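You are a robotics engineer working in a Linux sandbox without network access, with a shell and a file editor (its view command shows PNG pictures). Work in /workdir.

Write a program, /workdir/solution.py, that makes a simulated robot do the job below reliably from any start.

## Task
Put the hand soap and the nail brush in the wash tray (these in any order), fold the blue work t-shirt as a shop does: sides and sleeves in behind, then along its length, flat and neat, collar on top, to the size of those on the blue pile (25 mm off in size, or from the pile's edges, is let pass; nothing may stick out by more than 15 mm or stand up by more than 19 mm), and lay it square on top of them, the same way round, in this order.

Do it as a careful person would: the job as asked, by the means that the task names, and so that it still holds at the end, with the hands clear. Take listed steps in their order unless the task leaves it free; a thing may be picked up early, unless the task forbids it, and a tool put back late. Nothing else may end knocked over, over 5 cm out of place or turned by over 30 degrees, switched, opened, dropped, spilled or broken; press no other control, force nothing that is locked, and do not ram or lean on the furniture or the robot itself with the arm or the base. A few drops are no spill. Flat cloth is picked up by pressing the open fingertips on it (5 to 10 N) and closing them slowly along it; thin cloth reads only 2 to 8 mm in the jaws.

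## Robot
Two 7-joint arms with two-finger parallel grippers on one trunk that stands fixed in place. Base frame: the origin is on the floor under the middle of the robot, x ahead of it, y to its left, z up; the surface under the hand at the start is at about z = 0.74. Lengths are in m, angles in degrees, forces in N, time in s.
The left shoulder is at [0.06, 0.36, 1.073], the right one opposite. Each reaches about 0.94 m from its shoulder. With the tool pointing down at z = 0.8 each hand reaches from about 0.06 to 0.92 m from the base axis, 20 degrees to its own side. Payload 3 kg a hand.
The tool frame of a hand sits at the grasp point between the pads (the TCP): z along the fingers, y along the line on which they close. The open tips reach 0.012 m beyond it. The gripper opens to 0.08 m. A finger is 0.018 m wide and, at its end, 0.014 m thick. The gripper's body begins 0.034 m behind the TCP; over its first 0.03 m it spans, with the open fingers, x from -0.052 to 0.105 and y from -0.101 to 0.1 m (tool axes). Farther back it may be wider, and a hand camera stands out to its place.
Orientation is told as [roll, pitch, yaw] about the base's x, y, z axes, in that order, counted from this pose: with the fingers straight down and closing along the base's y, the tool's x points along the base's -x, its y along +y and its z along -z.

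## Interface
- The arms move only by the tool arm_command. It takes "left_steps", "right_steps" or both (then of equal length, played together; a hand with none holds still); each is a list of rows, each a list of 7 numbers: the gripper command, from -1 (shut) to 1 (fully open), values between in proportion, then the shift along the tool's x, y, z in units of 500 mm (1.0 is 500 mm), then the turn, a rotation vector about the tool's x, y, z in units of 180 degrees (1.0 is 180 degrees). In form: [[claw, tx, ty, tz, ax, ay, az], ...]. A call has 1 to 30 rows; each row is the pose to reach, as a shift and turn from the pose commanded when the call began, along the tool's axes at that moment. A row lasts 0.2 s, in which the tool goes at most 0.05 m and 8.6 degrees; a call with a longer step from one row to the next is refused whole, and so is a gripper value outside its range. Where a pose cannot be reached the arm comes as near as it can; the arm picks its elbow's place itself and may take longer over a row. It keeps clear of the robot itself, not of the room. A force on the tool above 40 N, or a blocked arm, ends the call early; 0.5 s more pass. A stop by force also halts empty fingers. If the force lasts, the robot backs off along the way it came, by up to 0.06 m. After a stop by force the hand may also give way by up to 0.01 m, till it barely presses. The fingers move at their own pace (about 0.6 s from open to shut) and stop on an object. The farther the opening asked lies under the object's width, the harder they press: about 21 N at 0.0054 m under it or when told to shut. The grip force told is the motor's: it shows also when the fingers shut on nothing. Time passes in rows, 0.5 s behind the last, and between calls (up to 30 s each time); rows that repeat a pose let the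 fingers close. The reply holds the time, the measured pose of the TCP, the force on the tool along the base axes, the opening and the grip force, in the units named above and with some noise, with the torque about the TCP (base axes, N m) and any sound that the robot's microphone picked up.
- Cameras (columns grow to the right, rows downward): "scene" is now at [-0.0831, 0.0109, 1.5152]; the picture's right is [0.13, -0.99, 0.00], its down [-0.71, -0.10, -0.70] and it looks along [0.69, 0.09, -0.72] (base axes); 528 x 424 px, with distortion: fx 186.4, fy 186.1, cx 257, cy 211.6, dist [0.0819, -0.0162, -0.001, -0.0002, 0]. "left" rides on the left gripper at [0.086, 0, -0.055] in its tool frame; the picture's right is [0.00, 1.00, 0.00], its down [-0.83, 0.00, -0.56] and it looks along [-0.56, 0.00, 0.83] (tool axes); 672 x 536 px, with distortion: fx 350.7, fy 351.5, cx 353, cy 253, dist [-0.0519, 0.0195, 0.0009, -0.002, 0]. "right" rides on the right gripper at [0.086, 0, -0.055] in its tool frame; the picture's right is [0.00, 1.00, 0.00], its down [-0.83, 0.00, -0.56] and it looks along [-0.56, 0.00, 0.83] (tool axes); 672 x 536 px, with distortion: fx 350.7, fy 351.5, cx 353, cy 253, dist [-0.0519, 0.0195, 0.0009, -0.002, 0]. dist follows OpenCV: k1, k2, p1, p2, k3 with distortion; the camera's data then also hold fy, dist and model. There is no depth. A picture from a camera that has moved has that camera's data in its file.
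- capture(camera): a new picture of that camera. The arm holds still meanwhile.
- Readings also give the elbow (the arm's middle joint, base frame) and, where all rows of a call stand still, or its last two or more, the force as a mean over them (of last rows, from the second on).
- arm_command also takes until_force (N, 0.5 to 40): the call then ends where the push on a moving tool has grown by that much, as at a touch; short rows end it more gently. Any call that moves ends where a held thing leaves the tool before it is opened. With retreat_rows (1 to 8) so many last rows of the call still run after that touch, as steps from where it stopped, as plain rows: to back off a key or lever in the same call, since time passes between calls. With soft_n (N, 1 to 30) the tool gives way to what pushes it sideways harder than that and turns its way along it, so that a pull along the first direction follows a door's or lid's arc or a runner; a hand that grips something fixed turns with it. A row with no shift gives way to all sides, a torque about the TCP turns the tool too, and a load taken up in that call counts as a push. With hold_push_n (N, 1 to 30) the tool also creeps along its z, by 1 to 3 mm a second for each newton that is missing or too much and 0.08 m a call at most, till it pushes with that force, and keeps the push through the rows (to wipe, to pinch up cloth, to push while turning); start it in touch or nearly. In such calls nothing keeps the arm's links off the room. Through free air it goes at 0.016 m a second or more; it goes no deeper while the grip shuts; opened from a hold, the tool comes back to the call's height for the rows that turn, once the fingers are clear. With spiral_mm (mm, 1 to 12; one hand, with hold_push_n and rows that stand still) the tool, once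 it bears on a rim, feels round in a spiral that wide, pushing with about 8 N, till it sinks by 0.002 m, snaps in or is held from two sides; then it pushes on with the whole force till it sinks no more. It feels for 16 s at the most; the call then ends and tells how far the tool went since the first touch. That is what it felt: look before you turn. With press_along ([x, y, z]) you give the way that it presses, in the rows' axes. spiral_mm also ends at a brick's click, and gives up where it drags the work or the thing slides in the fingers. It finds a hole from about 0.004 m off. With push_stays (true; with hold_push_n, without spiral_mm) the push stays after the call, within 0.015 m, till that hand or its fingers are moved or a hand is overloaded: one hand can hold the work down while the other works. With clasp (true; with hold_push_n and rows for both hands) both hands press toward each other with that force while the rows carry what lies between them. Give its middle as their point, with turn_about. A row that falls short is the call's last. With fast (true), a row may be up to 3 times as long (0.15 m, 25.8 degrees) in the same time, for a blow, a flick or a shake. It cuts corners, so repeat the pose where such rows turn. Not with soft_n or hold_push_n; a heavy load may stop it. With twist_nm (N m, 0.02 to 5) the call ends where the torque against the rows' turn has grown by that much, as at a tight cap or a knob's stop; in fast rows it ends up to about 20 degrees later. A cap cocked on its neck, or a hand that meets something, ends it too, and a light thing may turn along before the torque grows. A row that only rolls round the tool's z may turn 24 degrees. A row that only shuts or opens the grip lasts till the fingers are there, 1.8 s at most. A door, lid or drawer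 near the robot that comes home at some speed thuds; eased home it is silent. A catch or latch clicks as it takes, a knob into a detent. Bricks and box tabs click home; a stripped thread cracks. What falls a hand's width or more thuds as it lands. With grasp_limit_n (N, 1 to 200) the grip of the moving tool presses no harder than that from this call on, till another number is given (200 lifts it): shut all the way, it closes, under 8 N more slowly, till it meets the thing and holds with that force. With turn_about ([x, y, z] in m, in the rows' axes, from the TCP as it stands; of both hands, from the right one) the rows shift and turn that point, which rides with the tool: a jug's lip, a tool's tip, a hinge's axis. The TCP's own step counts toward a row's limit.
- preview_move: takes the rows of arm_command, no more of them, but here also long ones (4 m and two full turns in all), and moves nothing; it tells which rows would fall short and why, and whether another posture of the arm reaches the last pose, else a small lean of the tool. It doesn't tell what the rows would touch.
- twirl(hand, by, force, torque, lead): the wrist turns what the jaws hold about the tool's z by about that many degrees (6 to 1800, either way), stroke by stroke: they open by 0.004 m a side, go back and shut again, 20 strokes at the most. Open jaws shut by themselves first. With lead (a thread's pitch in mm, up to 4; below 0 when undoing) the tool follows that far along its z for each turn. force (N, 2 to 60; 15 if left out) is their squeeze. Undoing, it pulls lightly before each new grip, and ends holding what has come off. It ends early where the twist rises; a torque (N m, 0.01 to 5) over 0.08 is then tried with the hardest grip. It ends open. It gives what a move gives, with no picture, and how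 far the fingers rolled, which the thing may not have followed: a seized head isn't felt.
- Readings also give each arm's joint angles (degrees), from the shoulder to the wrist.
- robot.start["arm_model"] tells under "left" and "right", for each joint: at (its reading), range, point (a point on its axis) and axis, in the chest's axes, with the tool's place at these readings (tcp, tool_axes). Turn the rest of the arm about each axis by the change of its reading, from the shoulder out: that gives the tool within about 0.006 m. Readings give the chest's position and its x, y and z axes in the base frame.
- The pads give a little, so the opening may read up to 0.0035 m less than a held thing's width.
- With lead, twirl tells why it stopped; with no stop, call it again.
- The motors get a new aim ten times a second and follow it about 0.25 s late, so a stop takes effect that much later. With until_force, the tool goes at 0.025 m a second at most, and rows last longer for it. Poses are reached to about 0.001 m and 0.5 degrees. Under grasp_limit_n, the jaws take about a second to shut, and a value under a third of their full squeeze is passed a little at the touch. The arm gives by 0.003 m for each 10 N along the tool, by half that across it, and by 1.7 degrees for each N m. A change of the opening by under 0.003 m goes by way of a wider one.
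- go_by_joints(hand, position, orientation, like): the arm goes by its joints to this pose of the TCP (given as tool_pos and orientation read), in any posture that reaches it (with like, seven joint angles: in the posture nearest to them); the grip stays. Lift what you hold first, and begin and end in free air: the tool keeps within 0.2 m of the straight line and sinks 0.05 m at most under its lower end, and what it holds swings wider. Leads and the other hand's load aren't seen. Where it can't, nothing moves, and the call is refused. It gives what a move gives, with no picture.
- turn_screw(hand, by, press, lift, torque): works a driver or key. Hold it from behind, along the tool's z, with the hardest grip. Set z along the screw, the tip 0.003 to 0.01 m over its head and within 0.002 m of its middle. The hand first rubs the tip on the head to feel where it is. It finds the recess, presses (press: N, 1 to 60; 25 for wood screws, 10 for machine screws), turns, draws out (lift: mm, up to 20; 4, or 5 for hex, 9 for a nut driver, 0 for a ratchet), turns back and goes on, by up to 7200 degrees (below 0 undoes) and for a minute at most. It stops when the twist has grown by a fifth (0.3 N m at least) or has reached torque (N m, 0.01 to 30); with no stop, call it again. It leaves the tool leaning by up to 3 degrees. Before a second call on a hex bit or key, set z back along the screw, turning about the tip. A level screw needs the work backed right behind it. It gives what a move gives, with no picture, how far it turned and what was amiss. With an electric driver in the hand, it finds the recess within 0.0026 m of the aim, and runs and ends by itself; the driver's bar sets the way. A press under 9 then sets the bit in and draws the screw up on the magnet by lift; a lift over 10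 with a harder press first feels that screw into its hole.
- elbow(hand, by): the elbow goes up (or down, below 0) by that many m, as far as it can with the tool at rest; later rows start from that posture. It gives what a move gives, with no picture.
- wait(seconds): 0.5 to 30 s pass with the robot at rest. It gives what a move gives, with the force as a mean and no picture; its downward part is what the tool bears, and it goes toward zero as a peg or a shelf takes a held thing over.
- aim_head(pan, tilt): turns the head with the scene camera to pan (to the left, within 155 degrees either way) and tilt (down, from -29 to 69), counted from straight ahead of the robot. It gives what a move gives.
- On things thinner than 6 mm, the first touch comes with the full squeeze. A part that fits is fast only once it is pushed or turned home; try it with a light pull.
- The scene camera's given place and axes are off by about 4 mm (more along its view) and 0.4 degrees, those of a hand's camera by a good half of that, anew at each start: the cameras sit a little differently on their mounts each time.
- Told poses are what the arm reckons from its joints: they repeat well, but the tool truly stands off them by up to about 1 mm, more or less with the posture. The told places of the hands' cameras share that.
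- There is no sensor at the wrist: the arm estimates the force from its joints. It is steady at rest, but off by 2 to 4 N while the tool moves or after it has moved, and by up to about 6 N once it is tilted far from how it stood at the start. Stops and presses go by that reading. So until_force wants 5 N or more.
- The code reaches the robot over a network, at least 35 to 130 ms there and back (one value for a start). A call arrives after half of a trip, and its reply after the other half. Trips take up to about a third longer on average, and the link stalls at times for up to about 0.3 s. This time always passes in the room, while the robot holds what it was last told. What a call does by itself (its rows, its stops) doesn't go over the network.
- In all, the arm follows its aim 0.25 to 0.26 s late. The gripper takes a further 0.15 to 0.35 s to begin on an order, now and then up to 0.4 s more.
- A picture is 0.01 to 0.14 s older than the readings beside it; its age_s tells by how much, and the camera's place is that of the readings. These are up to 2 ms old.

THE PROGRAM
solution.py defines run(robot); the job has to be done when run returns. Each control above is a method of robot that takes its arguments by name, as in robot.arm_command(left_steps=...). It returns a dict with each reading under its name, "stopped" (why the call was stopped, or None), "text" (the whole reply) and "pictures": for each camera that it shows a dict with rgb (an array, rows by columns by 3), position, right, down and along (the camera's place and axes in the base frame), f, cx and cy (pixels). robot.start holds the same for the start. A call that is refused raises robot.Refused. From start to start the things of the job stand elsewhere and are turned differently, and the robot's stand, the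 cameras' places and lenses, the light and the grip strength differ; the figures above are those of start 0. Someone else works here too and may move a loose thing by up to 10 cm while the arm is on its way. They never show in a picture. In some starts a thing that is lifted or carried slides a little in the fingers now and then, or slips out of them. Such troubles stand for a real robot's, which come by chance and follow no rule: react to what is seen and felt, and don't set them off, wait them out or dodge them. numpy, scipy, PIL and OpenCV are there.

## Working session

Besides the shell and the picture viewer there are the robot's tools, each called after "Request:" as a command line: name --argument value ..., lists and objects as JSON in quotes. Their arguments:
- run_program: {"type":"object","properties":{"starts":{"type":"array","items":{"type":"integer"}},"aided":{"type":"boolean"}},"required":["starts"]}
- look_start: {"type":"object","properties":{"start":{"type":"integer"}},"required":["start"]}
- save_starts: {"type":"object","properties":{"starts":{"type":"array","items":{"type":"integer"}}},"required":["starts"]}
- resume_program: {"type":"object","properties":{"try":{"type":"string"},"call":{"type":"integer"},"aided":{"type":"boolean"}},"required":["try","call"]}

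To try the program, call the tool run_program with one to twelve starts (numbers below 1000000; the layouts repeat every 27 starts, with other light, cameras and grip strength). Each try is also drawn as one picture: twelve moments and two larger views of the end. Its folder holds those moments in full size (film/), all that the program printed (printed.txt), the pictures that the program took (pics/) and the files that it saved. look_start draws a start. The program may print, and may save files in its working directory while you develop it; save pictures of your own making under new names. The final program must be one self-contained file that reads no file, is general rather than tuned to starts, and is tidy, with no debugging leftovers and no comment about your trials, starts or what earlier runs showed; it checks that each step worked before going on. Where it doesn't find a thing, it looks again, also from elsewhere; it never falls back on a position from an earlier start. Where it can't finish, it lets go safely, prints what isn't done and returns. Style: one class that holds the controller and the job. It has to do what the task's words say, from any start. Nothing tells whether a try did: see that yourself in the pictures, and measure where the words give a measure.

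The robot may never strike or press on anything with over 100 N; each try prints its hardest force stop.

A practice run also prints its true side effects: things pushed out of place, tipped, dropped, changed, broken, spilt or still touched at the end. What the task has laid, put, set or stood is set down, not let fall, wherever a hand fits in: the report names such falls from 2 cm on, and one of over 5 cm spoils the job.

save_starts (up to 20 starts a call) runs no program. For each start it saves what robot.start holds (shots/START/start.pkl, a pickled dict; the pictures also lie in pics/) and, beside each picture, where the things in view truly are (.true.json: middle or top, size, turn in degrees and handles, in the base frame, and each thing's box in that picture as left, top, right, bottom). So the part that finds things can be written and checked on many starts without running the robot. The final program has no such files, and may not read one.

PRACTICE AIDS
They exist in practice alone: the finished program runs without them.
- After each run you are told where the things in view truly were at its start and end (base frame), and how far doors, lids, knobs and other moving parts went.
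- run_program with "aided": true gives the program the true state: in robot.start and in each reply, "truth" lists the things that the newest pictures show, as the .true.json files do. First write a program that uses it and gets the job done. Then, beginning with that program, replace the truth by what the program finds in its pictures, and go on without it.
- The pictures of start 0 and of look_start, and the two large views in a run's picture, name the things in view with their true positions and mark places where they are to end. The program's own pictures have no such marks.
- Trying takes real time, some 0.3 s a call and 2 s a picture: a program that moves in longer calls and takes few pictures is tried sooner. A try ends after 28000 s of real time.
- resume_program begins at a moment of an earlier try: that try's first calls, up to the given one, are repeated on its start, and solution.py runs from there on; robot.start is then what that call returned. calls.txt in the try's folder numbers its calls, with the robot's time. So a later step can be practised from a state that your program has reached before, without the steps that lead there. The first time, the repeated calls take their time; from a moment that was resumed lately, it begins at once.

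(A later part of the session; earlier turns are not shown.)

```bash
cd /workdir; cat src/c_spread.py
```

```text
    # ---- spreading the shirt ----

    def find_shirt(self, y, *heights):
        """The shirt's outline in the top view, and the picture that shows it."""
        for view in (y, y + 0.1, y - 0.1):
            self.raise_hands({"left": (0.55, view), "right": (0.55, view - 0.65)})
            picture = self.look("left")
            mask = self.shirt_in(picture, *heights)
            if mask is not None:
                return mask, picture
        raise RuntimeError("the shirt is not to be seen")

    @staticmethod
    def chest_print(mask, picture, z):
        """The points of the white name on the shirt's chest."""
        red, inner = top_view(picture, picture["rgb"][..., 0], z), grown(mask, -0.012)
        green = top_view(picture, picture["rgb"][..., 1], z)
        ink = inner & (red > 2 * np.median(red[inner])) & (green > 1.5 * np.median(green[inner]))
        words = patches(grown(grown(ink, 0.01), -0.008), 0.0015)
        return GRID[words[0] & ink] if words else np.empty((0, 2))

    @staticmethod
    def corner_near(mask, xy, radius):
        """A place to pinch just inside the outline's sharpest corner near xy, or None."""
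        cover = cv2.filter2D(mask.astype(np.float32), -1, disc(0.022) / disc(0.022).sum())
        distance = np.linalg.norm(GRID - xy, axis=-1)
        score = np.where(mask & (distance < radius), cover + 2 * distance, np.inf)
        tip = np.unravel_index(score.argmin(), score.shape)
        if not score[tip] < 0.6:
            return None
        inward = GRID[mask & (np.linalg.norm(GRID - GRID[tip], axis=-1) < 0.025)].mean(0) - GRID[tip]
        return GRID[tip] + 0.016 * inward / np.linalg.norm(inward)

    def take_sleeve(self, heap):
        """Nip the flap that lies on top of the heap, no deeper than it takes to catch it."""
        xy = from_frame(heap, *SLEEVE_ON_HEAP)
        for z in TABLE + SLEEVE_HEIGHT - vec(0, 0.009, 0.018, 0.027):
            nip = reaching("right", xy, z, heap[2] + SLEEVE_YAW)
            self.travel({"right": [shifted(nip, z=0.06), nip]}, gaps={"right": 0.05})
            self.grip({"right": 0}, rows=1)
            self.move({"right": [shifted(nip, (0, -0.03), 0.04)]})
            if self.opening("right") > ONE_PLY:
                return
        raise RuntimeError("the sleeve could not be taken")

    def take_hem_corner(self, xy):
        for _ in range(3):
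            self.travel({"left": [pose(xy + (0, 0.03), TABLE + 0.14)]}, gaps={"left": WIDE})
            mask = grown(grown(self.seen(self.look("left"), "blue", CLOTH + 0.006), -0.002), 0.002)
            corner = self.corner_near(mask, xy, 0.05)
            if corner is not None:
                self.pinch({"left": tips_at("left", corner, CLOTH, 0)}, 0.056)
                if self.opening("left") > ONE_PLY:
                    return
        raise RuntimeError("the hem's corner could not be taken")

    def take_from_heap(self):
        """Take one side of the shirt: the sleeve's end in the right hand, the hem's corner in the left."""
        points = GRID[self.find_shirt(0.15, CLOTH, TABLE + 0.03)[0]]
        axis = np.linalg.eigh(np.cov(points.T))[1][:, 1]
        axis *= -np.sign((((points - points.mean(0)) @ axis) ** 3).mean())     # toward the broad end
        heap = vec(*points.mean(0), heading_of(axis))
        corner = from_frame(heap, *HEM_ON_HEAP)
        self.travel({"left": [pose(corner + (-0.05, 0.2), TABLE + 0.2)],
                     "right": [pose(heap[:2] + (-0.03, -0.1), TABLE + 0.2, heap[2] + SLEEVE_YAW)]})
        self.take_sleeve(heap)
        self.travel({"right": [pose(from_frame(heap, -0.14, 0), TABLE + 0.15, 180)], "left": [pose(corner + (0, 0.03), TABLE + 0.14)]})
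        self.take_hem_corner(corner)

    def take_far_side(self, mask):
        """Take the two far corners of a shirt that lies spread, but not smooth."""
        spots = {}
        for hand, way, yaw in (("left", 45, 0), ("right", -25, 180)):
            points = GRID[mask & (np.linalg.norm(GRID - SHOULDER[hand][:2], axis=-1) < 0.87)]
            tip = points[(points @ unit(way)).argmax()]
            spots[hand] = tips_at(hand, points[np.linalg.norm(points - tip, axis=1) < 0.04].mean(0), PRESSED, yaw)
        self.travel({hand: [shifted(spot, z=0.15)] for hand, spot in spots.items()})
        self.pinch(spots, 0.056)
        self.holding()

    def holding(self):
        if min(self.opening(hand) for hand in HANDS) < ONE_PLY:
            raise RuntimeError("the shirt slipped from a hand")

    def lead(self, places, yaws, **options):
        """Move the cloth in both hands through places: for each a pair of (xy, z)."""
        self.sweep([{hand: reaching(hand, *place[side], yaws[side]) for side, hand in enumerate(HANDS)} for place in places], **options)

    def sweep(self, keys, **options):
        """Move the cloth in both hands through pairs of poses."""
        self.travel({hand: [key[hand] for key in keys] for hand in HANDS}, **options)
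        self.holding()

    def let_go(self, gap, ways):
        """Open both hands and draw them off the cloth, each along its way."""
        self.grip(dict.fromkeys(HANDS, gap), rows=1)
        self.move({hand: [shifted(self.aim[hand], way[:2], way[2]), shifted(self.aim[hand], way[:2], 0.09)] for hand, way in zip(HANDS, ways)})

    def tension(self):
        """How hard the cloth between the hands pulls on them."""
        line = self.aim["left"][:3] - self.aim["right"][:3]
        return (vec(*self.state["right_force"]) - self.state["left_force"]) @ line / np.linalg.norm(line) / 2

    def lay_open(self):
        """Let the shirt hang from its side, then draw it over the table's front edge, so that it lies smooth, face up."""
        span, edge, slant, yaws = 0.525, self.table_front, 0.19, (0, 180)
        left = max(-0.13, self.pile[1] + 0.27) + span

        def hang(x, y, z, dip=0.0):
            return ((x, y), z + dip / 2), ((x, y - np.sqrt(span ** 2 - dip ** 2)), z - dip / 2)

        self.lead([(((0.7, 0.25), 1.0), ((0.7, -0.15), 1.1)), hang(0.55, 0.36, 1.33, -0.06)], yaws)
        # With the sleeve held low, the collar falls free of the body.
        self.lead([hang(edge - 0.09, left - slant, 1.2), hang(edge - 0.09, left - slant, 1.08, 0.215)], yaws, rest=3)
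        self.lead([hang(edge - 0.075, left - slant, TABLE + 0.25, -0.01)], yaws)
        places = []
        for drawn, slope, rest in ((0.26, 70, 0.9), (0.26, 45, 0.7), (0.27, 25, 0.5), (0.3, 10, 0.3), (0.345, 3, 0)):
            ends = [(edge, CLOTH + 0.004) + (drawn + extra) * unit(slope) for extra in (-0.007, 0.007)]
            places.append([((x, left + y - slant * rest), z) for (x, z), y in zip(ends, (0, -span))])
        self.lead(places, yaws)
        self.let_go(0.04, [(0, 0.04, 0.01), (0, -0.04, 0.01)])

    def side_fold_line(self, mask, picture):
        """The ends, at hem and shoulder, of the line on which the far side folds in; None if the shirt does not lie open, face up."""
        mask = mask & (GRID[..., 0] > self.table_front + 0.005)
        points, name = GRID[mask], self.chest_print(mask, picture, CLOTH)
        (ys, far), (xs, left) = profile(points, 0, 1), profile(points, 1, 1)
        seam = (ys < ys[-1] - 0.08) & (ys > ys[-1] - 0.3)
        hem = xs < np.median(far[ys > ys[-1] - 0.3]) - 0.04
        if min(seam.sum(), hem.sum(), len(name)) < 30:
            return None
        (seam_slope, seam_x), (hem_slope, hem_y) = fit_line(ys[seam], far[seam]), fit_line(xs[hem], left[hem])
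        y = (hem_y + hem_slope * seam_x) / (1 - hem_slope * seam_slope)
        corner = vec(seam_x + seam_slope * y, y, heading_of((-seam_slope, -1)))     # heading up the side seam
        name, (inward, up) = in_frame(name, corner) * (1, -1), profile(in_frame(points, corner) * (1, -1), 0, 1)
        name_end = np.median(name[name[:, 1] < name[:, 1].min() + 0.05, 0]), np.percentile(name[:, 1], 0.5)
        peak = name_end + vec(*PEAK_FROM_PRINT)
        tucked = peak[0] - up[np.abs(inward - peak[1]) < 0.02].max(initial=0)
        if tucked > 0.032 or abs(seam_slope + hem_slope) > 0.25 or np.abs(name_end - vec(*PRINT_FROM_CORNER)).max() > 0.035:
            return None
        across = peak[1] - FOLDED_WIDTH / 2 + HALF_COLLAR
        return corner[:2] + (HALF_HEM - FOLDED_WIDTH / 2) * unit(heading_of((-1, -hem_slope))), from_frame(corner, np.interp(across, inward, up), -across)

    def spread_shirt(self):
        self.take_from_heap()
        for _ in range(3):
            self.lay_open()
            mask, picture = self.find_shirt(0.15, CLOTH)
            line = self.side_fold_line(mask, picture)
            if line is not None:
                return line
            self.take_far_side(mask)
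        raise RuntimeError("the shirt does not lie open")
```

```bash
cd /workdir; cat src/d_fold.py src/z_run.py; echo ------; cat dev/full.py dev/rfull.py dev/r15.py; cat dev/mk2.sh
```

```text
    # ---- folding ----

    def fold_sides(self, hem, shoulder):
        """Lift the shirt by the far fold line, lay the near side down backward, then the middle over both sides."""
        heading, yaws = heading_of(hem - shoulder), (-90, 90)
        spots = {"left": tips_at("left", hem - HEM_INSET * unit(heading), PRESSED - 0.001, heading - 180),
                 "right": tips_at("right", shoulder + SHOULDER_INSET * unit(heading), PRESSED - 0.001, heading)}
        self.travel({hand: [shifted(spot, z=0.12)] for hand, spot in spots.items()})
        self.pinch(spots)
        span = np.linalg.norm(hem - shoulder) + 0.014

        def at(ahead, height, skew=0.0, middle=0.25, slack=0.0):
            return [((self.table_front + ahead + side * skew, middle + side * (span - slack) / 2), TABLE + height) for side in (1, -1)]

        self.lead([at(0.21, 0.2, middle=0.19, slack=0.012), at(0.24, 0.51, 0.012, 0.26)], yaws, rest=2)
        span += np.clip((TAUT - self.tension()) * STRETCH, -0.03, 0.008)
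        self.lead([at(0.145, 0.4, 0.012, 0.268)], yaws)
        span += np.clip((TAUT - self.tension()) * STRETCH, -0.008, 0.006)
        self.lead([at(0.005, 0.287, 0.012, 0.268), at(-0.025, 0.263, 0.012, 0.268)], yaws, speed=0.15)
        self.lead([at(0.03, 0.243, middle=0.262), at(0.19, 0.072), at(0.265, 0.022, slack=0.004)], yaws, speed=0.15)
        self.let_go(0.04, [(0.02, 0, 0.025)] * 2)

    def measure_strip(self):
        """The shirt with its sides in: [x, y between the collar's peaks, heading toward them, length, width]."""
        mask = self.find_shirt(0.2, CLOTH + 0.004)[0]
        self.shirt_place, points = grown(mask, 0.01), GRID[mask]
        ys, far = profile(points, 0, 1)
        near = profile(points, 0, -1)[1]
        body = (ys > ys[0] + 0.07) & (ys < ys[-1] - 0.05)
        slope, offset = fit_line(ys[body], (far + near)[body] / 2)
        axis = vec(offset, 0, heading_of((-slope, -1)))
        local = in_frame(points, axis)
        collar, hem = local[np.abs(local[:, 1]) < 0.1, 0].max(), local[np.abs(local[:, 1]) < 0.1, 0].min()
        fold = local[np.abs(local[:, 0] - collar + FOLDED_LENGTH) < 0.02, 1]
        return vec(*from_frame(axis, collar, (fold.max() + fold.min()) / 2), axis[2], collar - hem, np.ptp(fold))

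    @staticmethod
    def across(middle, z, heading, pitches):
        """Both hands' poses on a fold that lies across a heading. They pitch about it, and swing its ends ahead no more than their reach asks."""
        poses = {}
        for hand, side, pitch in zip(HANDS, (1, -1), pitches):
            pinched = Rotation.from_euler("zx", (-90 * side, -CROSS_LEAN[hand] * side), degrees=True)
            turns = [Rotation.from_euler("yz", (-pitch, heading - swing * side), degrees=True) * pinched for swing in range(0, 30, 2)]
            options = [vec(*middle + side * (HALF_SPAN + 0.002) * unit(heading + 90), z, *angles_of(turn, heading - 90 * side)) for turn in turns]
            poses[hand] = max(options, key=lambda option: min(spare_reach(hand, option), 0.008))
        return poses

    def lift_by_cross_fold(self, strip):
        """Pinch the cross fold on both sides and lift it, so that the two halves hang back to back."""
        fold, left = from_frame(strip, -FOLDED_LENGTH, 0), HALF_SPAN * unit(strip[2] + 90)
        spots = {"left": tips_at("left", fold + left, PRESSED, strip[2] - 90, CROSS_LEAN["left"]),
                 "right": tips_at("right", fold - left, PRESSED - 0.001, strip[2] + 90, CROSS_LEAN["right"])}
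        self.travel({"left": [pose((0.7, fold[1] + 0.2), 1.05, -90), shifted(spots["left"], (0, 0.05), 0.15)],
                     "right": [pose((0.55, -0.25), 1.0), shifted(spots["right"], (0, -0.25), 0.12)]})
        self.straighten(HANDS)
        self.travel({hand: [shifted(spot, z=0.07)] for hand, spot in spots.items()})
        self.pinch(spots)
        self.shirt_place[:] = False
        self.sweep([self.across(fold + (0, -0.04), 0.87, -87, (15, -15)), self.across(fold + (0, -0.15), 1.03, -75, (15, -10)),
                    self.across(vec(0.725, -0.065), 1.15, -45, (20, -8))])

    def way_onto_pile(self):
        """The poses that lay the hanging shirt on the pile, the collar first, and draw it smooth toward the near edge."""
        return [self.across(from_frame(self.pile, ahead - PILE_BEHIND, 0), PILE_TOP + height, self.pile[2], pitches) for ahead, height, pitches in LAY]

    def lay_on_pile(self):
        above, *way = self.way_onto_pile()
        self.sweep([self.across(vec(0.745, -0.17), 1.16, -5, (42, 18)), above], rest=3)
        self.pile_name = "pile with the shirt"
        self.sweep(way, speed=0.14)
        self.let_go(0.026, [-axes_of(self.aim[hand])[:, 2] * (0.045, 0.045, 0.022) for hand in HANDS])

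    def misfit(self, picture):
        """How far the edges of the shirt on the pile are from the pile's (left, right, fold, collar), and how far any bit sticks out."""
        mask = ndimage.binary_fill_holes(self.seen(picture, "blue", PILE_TOP + 0.01)) & covered_by(self.pile, 0.15)
        local = in_frame(GRID[patches(grown(grown(mask, -0.002), 0.002), 0.02)[0]], self.pile)
        offsets, bulges = [], []
        for axis, side, edge in ((1, 1, FOLDED_WIDTH / 2), (1, -1, FOLDED_WIDTH / 2), (0, -1, PILE_BEHIND), (0, 1, PILE_AHEAD - 0.015)):
            stations, reach = profile(local, axis, side)
            usual = np.median(side * reach[np.abs(stations - stations.mean()) < 0.4 * np.ptp(stations)])
            offsets.append(usual - edge)
            bulges.append((side * reach).max() - usual)
        return vec(*offsets), vec(*bulges)

    # ---- the job ----

    def put_down(self):
        """Lower whatever is still held onto the table, and let go."""
        held = [hand for hand in HANDS if self.gap[hand] == 0 and self.opening(hand) > ONE_PLY]
        if held:
            ends = {hand: pose((0.7, np.clip(self.aim[hand][1], *sorted((0.1, SHOULDER[hand][1] + 0.05)))), TABLE + 0.03, self.aim[hand][3]) for hand in held}
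            self.move({hand: [pose(end, max(self.aim[hand][2], TABLE + 0.1), end[3]), shifted(end, z=0.03)] for hand, end in ends.items()})
            self.move({hand: [shifted(end, z=-0.015)] for hand, end in ends.items()}, until_force=6)
        self.grip(dict.fromkeys(HANDS, WIDE), rows=1)

    def stand_clear(self):
        self.raise_hands({hand: (0.55, SHOULDER[hand][1]) for hand in HANDS})

    def attempt(self, step, undone):
        """Run a step; where it fails, let go safely and tell what is not done."""
        try:
            step()
            return True
        except (RuntimeError, self.robot.Refused) as trouble:
            print(f"Not done: {undone} ({trouble}).")
            self.put_down()
            return False

    def fold_and_stack(self):
        self.slide_tray(min(self.table_end - 0.04, 0.68))
        self.fold_sides(*self.spread_shirt())
        strip = self.measure_strip()
        self.fetch_pile()
        self.lift_by_cross_fold(strip)
        self.lay_on_pile()
        self.travel({"left": [pose((0.5, 0.1), 1.0, -45)], "right": [pose((0.45, self.pile[1] - 0.1), 1.05, 60)]})
        self.misfit(self.look_over(self.pile))

    def work(self):
        if self.attempt(lambda: self.fill_tray(self.take_stock()), "the tray is not filled and the shirt is not folded"):
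            self.attempt(self.fold_and_stack, "the shirt does not lie neatly folded on the pile")
            self.attempt(self.return_pile, "the pile is not back in its place")
            self.attempt(lambda: self.slide_tray(self.tray_home[1]), "the tray is not back in its place")
        self.attempt(self.stand_clear, "the hands are not clear")


def run(robot):
    Job(robot).work()
------


class Full(Dev):
    def holding(self):
        self.snap("scene")
        super().holding()

    def side_fold_line(self, mask, picture):
        r = super().side_fold_line(mask, picture); note("   FOLDLINE", r)
        return r

    def measure_strip(self):
        r = super().measure_strip(); note("   STRIP", r); print("strip", r)
        return r

    def tension(self):
        r = super().tension(); note("   TENSION", r)
        return r

    def misfit(self, picture):
        r = super().misfit(picture); note("   MISFIT", r); print("misfit", r)
        return r

    def attempt(self, step, undone):
        def wrapped():
            try:
                step()
            except Exception as e:
                note(traceback.format_exc()); self.snap("scene")
                raise RuntimeError(str(e))
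        return super().attempt(wrapped, undone)

    def inspect(self):
        self.look_over(self.pile); note("   FINAL"); self.snap("scene")
        for dx in (-0.13, -0.06, 0.01):
            self.travel({"right": [reaching("right", self.pile[:2] + (dx, -0.02), 1.08, 90, lean=vec(0, -14))]})
            self.snap("right"); note("   STEREO")




def run(robot):
    j = Full(robot)
    j.work()
    guarded(j, j.inspect)


class V(Full):
    splay = 0
    def unwind(self, hand, position):
        q = self.state[hand + "_joint angles"]; super().unwind(hand, position); self.calls += 1
        note(f"#{self.calls} UNWIND", hand, q, "->", self.state[hand + "_joint angles"])
    def across(self, middle, z, heading, half, pitches):
        return Job.across(middle, z, heading, half + 0.002 * (z > 0.85), pitches, self.splay * np.clip((z - 0.85) / 0.2, 0, 1))
    def hangshot(self):
        for c in ("left", "right"): self.snap(c)
        note("   HANG", self.state["left_joint angles"], self.state["right_joint angles"], self.tension())
    def lay_on_pile(self, half):
        self.hangshot()
        above, *way = self.way_onto_pile(half)
        self.sweep([self.across(vec(0.73, -0.19), 1.16, -5, half, (45, 25)), above], rest=3)
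        self.hangshot()
        self.pile_name = "pile with the shirt"
        self.sweep(way, speed=0.14)
        self.let_go(0.026, [-axes_of(self.aim[hand])[:, 2] * (0.045, 0.045, 0.022) for hand in HANDS])


def run(robot):
    global EDGE_INSET
    j = V(robot)
    EDGE_INSET, j.splay = ((0.052, 0), (0.052, 15), (0.072, 0), (0.072, 12), (0.036, 0), (0.062, 8))[which(robot) % 6]
    note("VARIANT", EDGE_INSET, j.splay); print("variant", EDGE_INSET, j.splay)
    if j.attempt(lambda: j.fill_tray(j.take_stock()), "tray"):
        j.attempt(j.fold_and_stack, "shirt")
    guarded(j, j.inspect)
#!/bin/bash
cat /workdir/src/[a-y]_*.py /workdir/dev/devjob.py "$@" > /workdir/solution.py; python -c "import ast;ast.parse(open('/workdir/solution.py').read())"
```

```bash
cd /workdir; cat dev/devjob.py dev/r16.py dev/which.py dev/edit.py; ls runs | tail -30; ls runs/036_start3; cat runs/036_start3/log.txt | cut -c1-200 | head -120
```

```text
import time, traceback, json
np.set_printoptions(suppress=True, precision=3, linewidth=200)
T0 = time.time()


def note(*a):
    with open("log.txt", "a") as f:
        print(*a, file=f)


class Dev(Job):
    calls = 0

    def __init__(self, robot):
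        if "clock" not in robot.start:
            robot.start = robot.wait(seconds=0.5)
        super().__init__(robot)
        for h in HANDS:
            o = self.opening(h)
            self.gap[h] = 0 if o < 0.02 else WIDE if o > 0.07 else o

    def play(self, rows, **options):
        goal = {h: r[-1][0] for h, r in rows.items()}
        ok = super().play(rows, **options)
        self.calls += (len(next(iter(rows.values()))) + 29) // 30
        s = self.state
        who = [f.name for f in traceback.extract_stack()[:-1] if f.name not in ("play", "move", "travel", "run", "<module>") and "runpy" not in f.filename]
        note(f"#{self.calls} t={s['clock']:.1f} r={time.time()-T0:.0f}", ">".join(who[-2:]), options or "", "STOP " + str(s["stopped"])[:70] if s["stopped"] else "")
        for h in rows:
            m = self.measured(h, self.aim[h][3]); e = m - goal[h]
            off = f" OFF {e}" if np.linalg.norm(e[:3]) > 0.004 or np.abs(e[3:]).max() > 2 else ""
            note("     ", h[0], m[:3], m[3:].round(), "op", self.opening(h), "F", s[h + "_force"], off)
            if s["stopped"] or "OFF" in off: note("        q", s[h + "_joint angles"])
        t = [l for l in s["text"].split("\n") if not l.startswith(("left_", "right_", "clock", "chest", "head"))]
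        if s["stopped"] or "out of reach" in s["text"] or any(np.linalg.norm(self.measured(h, 0)[:3] - goal[h][:3]) > 0.02 for h in rows): note("        TEXT", " | ".join(t)[:600])
        return ok

    def look(self, hand):
        p = self.snap(hand)
        return self.sort_colours(hand, dict(p))

    def snap(self, cam):
        s = self.robot.capture(camera=cam); self.calls += 1
        t = s.get("truth"); t = (t["things"] if isinstance(t, dict) else t) or []
        sh = [x for x in t if x["name"] == "blue work t-shirt" and "own_corners" in x]
        note(f"#{self.calls} pic {cam}", {k: sh[0][k] for k in ("own_corners", "neck", "top_z")} if sh else "")
        for x in t:
            if x["name"] == "folded blue t-shirt" and x["centre"][2] > 0.76: note("      true pile", x["centre"], x["yaw"] + 90)
        return s["pictures"][cam]

    def spot(self, picture, name):
        b = super().spot(picture, name)
        note("   spot", name, b)
        return b


def guarded(job, *steps):
    try:
        for step in steps:
            step()
    except Exception:
        note(traceback.format_exc()); print(traceback.format_exc()[-300:])


class X(Dev):
    leans, pace, rise, low = (14, 10), 0.1, 0, 0
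    stops = 0
    def holding(self): note("        Q", self.state["left_joint angles"], self.state["right_joint angles"])
    def pinch(self, spots, gap=WIDE):
        self.travel({h: [shifted(s, z=0.075)] for h, s in spots.items()}); self.gap = dict.fromkeys(HANDS, 0); self.holding()
    def pair(self):
        t = self.robot.capture(camera="right")["truth"]; t = t["things"] if isinstance(t, dict) else t; self.calls += 1
        note(f"#{self.calls} pic right")
        p = sorted([(*x["centre"], x["yaw"] + 90) for x in t if x["name"] == "folded blue t-shirt"], key=lambda x: x[2])
        return (1000 * in_frame(vec(*p[1][:2]), vec(*p[0][:2], p[0][3]))).round() if len(p) == 2 else None
    def drag_pile(self, xy):
        a = self.pile[:2]; b = super().drag_pile(xy); self.view_pile(b)
        self.log.append(f"d{100 * np.linalg.norm(xy - a):.0f}>{100 * np.linalg.norm(b - a):.0f}>{100 * np.linalg.norm(self.pile[:2] - a):.0f}"); return b
    def shove(self, hand, box, goal, side, lean=0):
        if not lean: return super().shove(hand, box, goal, side)
        lean = self.leans[int(side == 0)]
        strokes = [self.stroke(hand, box, goal, side, lean, share) for share in (1, 0.6, 0.3, 0)]
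        start, *path = max(strokes, key=lambda path: min(0, *(spare_reach(hand, place) for place in path)))
        start = shifted(start, z=self.low)
        path = [shifted(p, z=self.low + self.rise * k) for p, k in zip(path, (0, 0.3, 0.7, 1))]
        self.travel({hand: [shifted(start, z=0.09), shifted(start, z=0.03)], **self.aside(hand)}, gaps={hand: WIDE})
        if self.move({hand: [start]}, until_force=8):
            ok = self.move({hand: path}, speed=self.pace)
            self.log.append(f"{side:.0f}:{100 * np.linalg.norm(self.aim[hand][:2] - path[0][:2]):.0f}{'' if ok else '!'}")
        end = self.aim[hand]
        clear = shifted(end, -0.015 * unit(box[2] + side), 0.004)
        self.travel({hand: [clear, shifted(clear, z=0.08)]})
        return box[:2] + end[:2] - path[0][:2]


def run(robot):
    global WORK_PLACE, LAY, DRAG_PRESS
    j = X(robot); n = which(robot)
    j.fill_tray(j.take_stock())
    WORK_PLACE = (0.635, -0.43, 31.5)
    keep, j.way_onto_pile = j.way_onto_pile, lambda: [{"right": pose((0.6, -0.3), 0.9)}]
    j.view_pile(j.pile); home = j.pile; j.shirt_place = GRID[..., 1] > -0.19
    for k in range(3):
        v = (((14, 10), 0.1, 0, 0), ((14, 10), 0.05, 0, 0), ((14, 10), 0.1, 0.003, -0.001), ((14, 10), 0.05, 0.003, -0.001))[(n + k) % 4]
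        DRAG_PRESS = (13.5, 10.5, 8)[(n + k) % 3]
        j.leans, j.pace, j.rise, j.low = v; j.log = []
        try:
            j.fetch_pile(); a = j.pair(); at = j.pile[:3]; j.pile_home = home
            j.return_pile(); print((n + k) % 4, DRAG_PRESS, *j.log, "pair", a, j.pair(), "at", at.round(3), "off", ((j.pile[:3] - home[:3]) * (1000, 1000, 1)).round())
        except Exception as e:
            print(v, *j.log, e)
    j.way_onto_pile = keep
    top = ((62, 45), (60, 60))[n % 2]
    LAY = ((0.345, 0.37, top), (0.335, 0.33, top), *LAY[2:4], (0.013, 0.06, (38, 36)))
    j.pile = vec(0.621, -0.337, 35, 0.35, 0.28) + (n % 3 - 1) * vec(0.007, -0.007, -2, 0, 0)
    try:
        j.raise_hands({"left": (0.55, 0.4), "right": (0.44, -0.35)})
        j.lift_by_cross_fold(vec(0.69, -0.105, -90, 0.69, 0.26)); j.lay_on_pile(); print("kin ok", top, j.state["right_joint angles"])
    except Exception as e:
        print("kin FAIL", top); note(traceback.format_exc())

STARTS = {0: (0.465, 0.245, 0.623, -0.306), 1: (0.617, 0.253, 0.526, -0.303), 2: (0.602, 0.261, 0.539, -0.216), 3: (0.509, 0.238, 0.496, -0.217), 4: (0.501, 0.215, 0.485, -0.294), 5: (0.525, 0.171, 0.517, -0.202), 6: (0.585, 0.184, 0.524, -0.249), 7: (0.644, 0.163, 0.517, -0.297), 8: (0.617, 0.261, 0.612, -0.336), 9: (0.584, 0.246, 0.571, -0.321), 10: (0.645, 0.228, 0.53, -0.285), 11: (0.515, 0.227, 0.539, -0.201), 12: (0.663, 0.223, 0.572, -0.331), 13: (0.556, 0.23, 0.575, -0.241), 14: (0.632, 0.224, 0.519, -0.265), 15: (0.578, 0.223, 0.549, -0.257), 16: (0.495, 0.183, 0.521, -0.292), 17: (0.608, 0.248, 0.587, -0.257), 18: (0.558, 0.245, 0.485, -0.273), 19: (0.585, 0.263, 0.535, -0.336), 20: (0.627, 0.207, 0.551, -0.277), 21: (0.512, 0.206, 0.576, -0.302), 22: (0.621, 0.187, 0.557, -0.347), 23: (0.526, 0.205, 0.606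, -0.262), 24: (0.593, 0.173, 0.512, -0.259), 25: (0.45, 0.311, 0.549, -0.131), 26: (0.652, 0.185, 0.567, -0.202), 27: (0.638, 0.283, 0.506, -0.253), 28: (0.526, 0.168, 0.618, -0.226)}
def which(robot):
    v = np.array(list(robot.start['left_tool_pos'][:2]) + list(robot.start['right_tool_pos'][:2]))
    return min(STARTS, key=lambda s: np.abs(np.array(STARTS[s]) - v).sum())
import re
def sub(path, old, new):
    s=open(path).read(); assert s.count(old)==1,(path,old,s.count(old)); open(path,'w').write(s.replace(old,new))
def func(path, name, new):
    s=open(path).read()
    m=re.search(r'(    @staticmethod\n)?    def '+name+r'\(.*?(?=\n    (def |@static|# ----)|\Z)', s, re.S)
    open(path,'w').write(s[:m.start()]+new.strip('\n')+'\n'+s[m.end():])
A,B,C,D=['/workdir/src/'+f for f in ('a_head.py','b_tray.py','c_spread.py','d_fold.py')]
034_start10
034_start11
034_start2
034_start3
034_start4
034_start5
034_start6
034_start7
034_start8
034_start9
035_start0
035_start1
035_start10
035_start11
035_start2
035_start3
035_start4
035_start5
035_start6
035_start7
035_start8
035_start9
036_start0
036_start1
036_start2
036_start3
036_start4
036_start5
036_start6
036_start7
calls.txt
film
film.png
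log.txt
pics
printed.txt
solution.py
#1 t=2.6 r=2 survey>raise_hands  
      l [0.55  0.251 1.251] [0. 0. 0.] op 0.0799 F [-0.7, 0.7, -2.0] 
      r [ 0.55 -0.4   1.25] [ 0. -0.  0.] op 0.0799 F [0.7, 1.3, -0.7] 
#2 pic left {'own_corners': [[0.737, 0.15, 0.75], [0.764, 0.064, 0.741], [0.823, 0.102, 0.741], [0.798, 0.021, 0.784]], 'neck': [0.762, 0.011, 0.776], 'top_z': 0.812}
#3 pic right {'own_corners': [[0.737, 0.15, 0.75], [0.764, 0.064, 0.741], [0.823, 0.102, 0.741], [0.798, 0.021, 0.784]], 'neck': [0.762, 0.011, 0.776], 'top_z': 0.812}
   spot wash tray [0.695 0.326 0.    0.159 0.137]
   spot pile [  0.806  -0.533 -12.549   0.346   0.277]
   spot hand soap [ 0.618 -0.148 83.157  0.071  0.044]
   spot nail brush [ 0.689 -0.272 77.735  0.085  0.033]
#4 t=7.3 r=10 stow>pick  
      l [ 0.618 -0.148  0.87 ] [-97.  -0.  -0.] op 0.0799 F [0.6, 0.4, -1.2] 
      r [ 0.501 -0.522  1.08 ] [ 0. -0.  0.] op 0.0799 F [1.7, 2.7, 0.8] 
#5 pic left {'own_corners': [[0.737, 0.15, 0.75], [0.764, 0.064, 0.741], [0.823, 0.102, 0.741], [0.798, 0.021, 0.784]], 'neck': [0.762, 0.011, 0.776], 'top_z': 0.812}
      true pile [0.822, -0.539, 0.769] -12.0
   spot hand soap [ 0.615 -0.145 81.469  0.073  0.046]
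#6 t=8.9 r=14 stow>pick  
      l [ 0.615 -0.145  0.788] [-99.   0.   0.] op 0.064 F [-0.2, -0.2, -0.1] 
#7 t=10.8 r=16 stow>pick {'until_force': 8} 
      l [ 0.614 -0.146  0.758] [-99.   0.   0.] op 0.064 F [0.8, -0.5, 0.6] 
#8 t=13.2 r=18 pick>grip  
      l [ 0.615 -0.146  0.758] [-99.   0.   0.] op 0.0459 F [0.1, -0.8, 0.2] 
#9 t=18.1 r=27 stow>carry  
      l [0.724 0.326 0.782] [-90.  -0.  -0.] op 0.0459 F [0.3, -0.2, -1.2] 
#10 t=19.9 r=30 stow>carry {'until_force': 6} STOP stopped in row 2 (left hand): the force on the tool changed by as much
      l [0.725 0.326 0.762] [-90.   0.   0.] op 0.0459 F [1.4, -1.1, 0.9]  OFF [ 0.001 -0.     0.006  0.     0.     0.   ]
        q [-9.0, 47.3, 12.9, 97.5, -15.8, 37.0, -77.5]
        TEXT left joints allow a turn about the tool's z of: [150.0, -230.0] | stopped in row 2 (left hand): the force on the tool changed by as much as was asked; the commanded pose now lies on the r
#11 t=21.7 r=33 carry>grip  
      l [0.725 0.326 0.762] [-90.   0.   0.] op 0.0597 F [0.3, 0.8, 0.6] 
#12 t=24.1 r=35 fill_tray>stow  
      l [0.724 0.327 1.   ] [-90.   0.   0.] op 0.0597 F [0.6, -0.8, -2.0] 
#13 pic left {'own_corners': [[0.737, 0.15, 0.75], [0.764, 0.064, 0.741], [0.823, 0.102, 0.741], [0.798, 0.021, 0.784]], 'neck': [0.762, 0.011, 0.776], 'top_z': 0.812}
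      true pile [0.822, -0.539, 0.769] -12.0
   spot hand soap [  0.722   0.325 -90.      0.071   0.045]
   spot wash tray [0.693 0.329 0.    0.159 0.139]
#14 t=28.1 r=40 survey>raise_hands  
      r [ 0.551 -0.15   1.25 ] [ 0. -0. -0.] op 0.0799 F [0.0, -0.1, 1.5] 
      l [0.55  0.451 1.25 ] [-0.  0.  0.] op 0.0799 F [2.1, -1.0, -1.6] 
#15 pic right {'own_corners': [[0.737, 0.15, 0.75], [0.764, 0.064, 0.741], [0.823, 0.102, 0.741], [0.798, 0.021, 0.784]], 'neck': [0.762, 0.011, 0.776], 'top_z': 0.812}
#16 pic left {'own_corners': [[0.737, 0.15, 0.75], [0.764, 0.064, 0.741], [0.823, 0.102, 0.741], [0.798, 0.021, 0.784]], 'neck': [0.762, 0.011, 0.776], 'top_z': 0.812}
#17 t=32.0 r=47 stow>pick  
      r [ 0.689 -0.272  0.869] [78.  0. -0.] op 0.0799 F [-1.9, 0.3, 2.0] 
      l [0.5   0.522 1.08 ] [-0.  0.  0.] op 0.0799 F [0.4, -1.0, -0.9] 
#18 pic right {'own_corners': [[0.737, 0.15, 0.75], [0.764, 0.064, 0.741], [0.823, 0.102, 0.741], [0.798, 0.021, 0.784]], 'neck': [0.762, 0.011, 0.776], 'top_z': 0.812}
      true pile [0.822, -0.539, 0.769] -12.0
   spot nail brush [ 0.69  -0.271 78.69   0.083  0.032]
#19 t=33.6 r=50 stow>pick  
      r [ 0.69  -0.271  0.788] [79.  0. -0.] op 0.0502 F [-1.2, 0.6, 1.0] 
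#20 t=35.5 r=52 stow>pick {'until_force': 8} 
      r [ 0.69  -0.271  0.757] [79.  0. -0.] op 0.0502 F [1.0, 1.8, 1.3] 
#21 t=37.7 r=55 pick>grip  
      r [ 0.69  -0.271  0.757] [79.  0. -0.] op 0.0317 F [0.7, 1.7, 1.1] 
#22 t=40.1 r=58 stow>carry  
      r [ 0.61  -0.165  0.778] [90. -0. -0.] op 0.0317 F [1.5, 0.3, 0.2] 
#23 t=42.0 r=62 stow>carry {'until_force': 6} STOP stopped in row 2 (right hand): the force on the tool changed by as muc
      r [ 0.61  -0.165  0.757] [90. -0. -0.] op 0.0317 F [1.0, 2.3, 0.9]  OFF [ 0.    -0.001  0.005 -0.1   -0.    -0.2  ]
        q [8.6, 37.7, 10.0, 117.1, -14.2, 26.4, -60.6]
        TEXT right joints allow a turn about the tool's z of: [230.0, -180.0] | stopped in row 2 (right hand): the force on the tool changed by as much as was asked; the commanded pose now lies on the
#24 t=43.8 r=63 carry>grip  
      r [ 0.61  -0.164  0.757] [90. -0. -0.] op 0.0455 F [1.2, 2.5, 0.2] 
#25 t=46.2 r=65 fill_tray>stow  
      r [ 0.611 -0.165  1.   ] [90.  0.  0.] op 0.0455 F [0.9, 0.1, -0.7] 
#26 pic right {'own_corners': [[0.737, 0.15, 0.75], [0.764, 0.064, 0.741], [0.823, 0.102, 0.741], [0.798, 0.021, 0.784]], 'neck': [0.762, 0.011, 0.776], 'top_z': 0.812}
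   spot nail brush [  0.609  -0.164 -90.      0.081   0.031]
#27 t=51.1 r=72 stow>pick  
      l [ 0.607 -0.165  0.87 ] [-90.   0.   0.] op 0.0799 F [1.1, 0.3, -0.8] 
      r [ 0.501 -0.523  1.079] [90.  0.  0.] op 0.0455 F [1.5, 1.4, 0.3] 
#28 pic left {'own_corners': [[0.737, 0.15, 0.75], [0.764, 0.064, 0.741], [0.823, 0.102, 0.741], [0.798, 0.021, 0.784]], 'neck': [0.762, 0.011, 0.776], 'top_z': 0.812}
      true pile [0.822, -0.539, 0.769] -12.0
   spot nail brush [  0.609  -0.164 -90.      0.081   0.031]
#29 t=52.8 r=75 stow>pick  
      l [ 0.607 -0.164  0.788] [-90.  -0.   0.] op 0.0498 F [0.6, 0.3, -0.1] 
#30 t=54.6 r=77 stow>pick {'until_force': 8} 
      l [ 0.607 -0.164  0.758] [-90.  -0.   0.] op 0.0498 F [1.1, -0.9, 0.3] 
#31 t=56.8 r=79 pick>grip  
      l [ 0.607 -0.164  0.758] [-90.  -0.   0.] op 0.0317 F [1.3, -1.1, 0.9] 
#32 t=61.5 r=85 stow>carry  
      l [0.656 0.329 0.782] [-90.  -0.   0.] op 0.0317 F [1.1, -0.9, 0.4] 
#33 t=63.3 r=88 stow>carry {'until_force': 6} STOP stopped in row 2 (left hand): the force on the tool changed by as much
      l [0.657 0.328 0.762] [-90.  -0.   0.] op 0.0317 F [0.8, -0.3, -0.5]  OFF [ 0.    -0.001  0.006  0.    -0.     0.1  ]
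        q [-17.8, 40.5, 19.8, 113.5, -26.2, 30.3, -69.6]
        TEXT left joints allow a turn about the tool's z of: [160.0, -240.0] | stopped in row 2 (left hand): the force on the tool changed by as much as was asked; the commanded pose now lies on the r
#34 t=65.1 r=90 carry>grip  
      l [0.656 0.328 0.761] [-90.  -0.   0.] op 0.0455 F [1.6, -0.1, 0.2] 
#35 t=67.5 r=92 fill_tray>stow  
      l [0.656 0.329 1.   ] [-90.   0.   0.] op 0.0455 F [0.3, 0.8, -3.6] 
#36 pic left {'own_corners': [[0.737, 0.15, 0.75], [0.764, 0.064, 0.741], [0.823, 0.102, 0.741], [0.798, 0.021, 0.784]], 'neck': [0.762, 0.011, 0.776], 'top_z': 0.812}
      true pile [0.822, -0.539, 0.769] -12.0
   spot nail brush [  0.654   0.327 -90.      0.083   0.033]
   spot wash tray [0.693 0.329 0.    0.159 0.139]
#37 t=71.5 r=97 look_over>raise_hands  
      r [ 0.581 -0.534  1.249] [-0.  0.  0.] op 0.0795 F [0.0, -0.6, -1.4] 
#38 pic right {'own_corners': [[0.737, 0.15, 0.75], [0.764, 0.064, 0.741], [0.823, 0.102, 0.741], [0.798, 0.021, 0.784]], 'neck': [0.762, 0.011, 0.776], 'top_z': 0.812}
   spot pile [  0.808  -0.534 -12.806   0.347   0.282]
#39 t=72.7 r=100 look_over>raise_hands  
      r [ 0.581 -0.536  1.249] [-0.  0.  0.] op 0.0795 F [0.7, 0.3, -0.5] 
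#40 pic right {'own_corners': [[0.737, 0.15, 0.75], [0.764, 0.064, 0.741], [0.823, 0.102, 0.741], [0.798, 0.021, 0.784]], 'neck': [0.762, 0.011, 0.776], 'top_z': 0.812}
   spot pile [  0.807  -0.534 -12.804   0.347   0.281]
#41 t=76.4 r=104 drag_pile>drag_pile  
      r [ 0.788 -0.529  0.799] [-13.  12.  -2.] op 0.0795 F [1.5, 0.6, 2.4] 
      l [0.5   0.523 1.079] [-90.   0.   0.] op 0.0455 F [-0.1, 0.1, -1.2] 
#42 t=78.5 r=107 drag_pile>drag_pile  
      r [ 0.788 -0.529  0.789] [-13.  12.  -3.] op 0.0795 F [-5.2, 0.3, 10.7] 
#43 t=83.3 r=117 drag_pile>drag_pile  
      r [ 0.65  -0.615  0.789] [-12.  12.  -3.] op 0.0792 F [8.5, 5.4, 13.0]  OFF [ 0.005  0.004  0.006  0.404  0.604 -0.046]
        q [-26.8, 37.9, 3.3, 114.0, 2.1, 15.9, -14.0]
#44 t=84.7 r=120 drag_pile>drag_pile  
      r [ 0.645 -0.618  0.852] [-13.  12.  -2.] op 0.0795 F [0.1, 0.8, -1.6] 
#45 t=87.9 r=123 look_over>raise_hands  
      r [ 0.465 -0.625  1.248] [0. 0. 0.] op 0.0795 F [-0.8, -0.4, -0.5] 
#46 pic right {'own_corners': [[0.737, 0.15, 0.75], [0.764, 0.064, 0.741], [0.823, 0.102, 0.741], [0.798, 0.021, 0.784]], 'neck': [0.762, 0.011, 0.776], 'top_z': 0.812}
   spot pile [  0.667  -0.62  -12.56    0.348   0.281]
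#47 t=89.0 r=126 look_over>raise_hands  
      r [ 0.465 -0.625  1.248] [0. 0. 1.] op 0.0795 F [-0.5, 0.1, 0.0] 
#48 pic right {'own_corners': [[0.737, 0.15, 0.75], [0.764, 0.064, 0.741], [0.823, 0.102, 0.741], [0.798, 0.021, 0.784]], 'neck': [0.762, 0.011, 0.776], 'top_z': 0.812}
   spot pile [  0.667  -0.62  -12.569   0.348   0.281]
#49 t=93.1 r=131 shove>shove  
      r [ 0.701 -0.8    0.782] [77.  0.  1.] op 0.0795 F [1.1, 2.0, 0.7] 
      l [0.5   0.523 1.079] [-90.  -0.   0.] op 0.0455 F [0.5, -0.6, -0.6] 
#50 t=95.1 r=133 shove>shove {'until_force': 8} 
```

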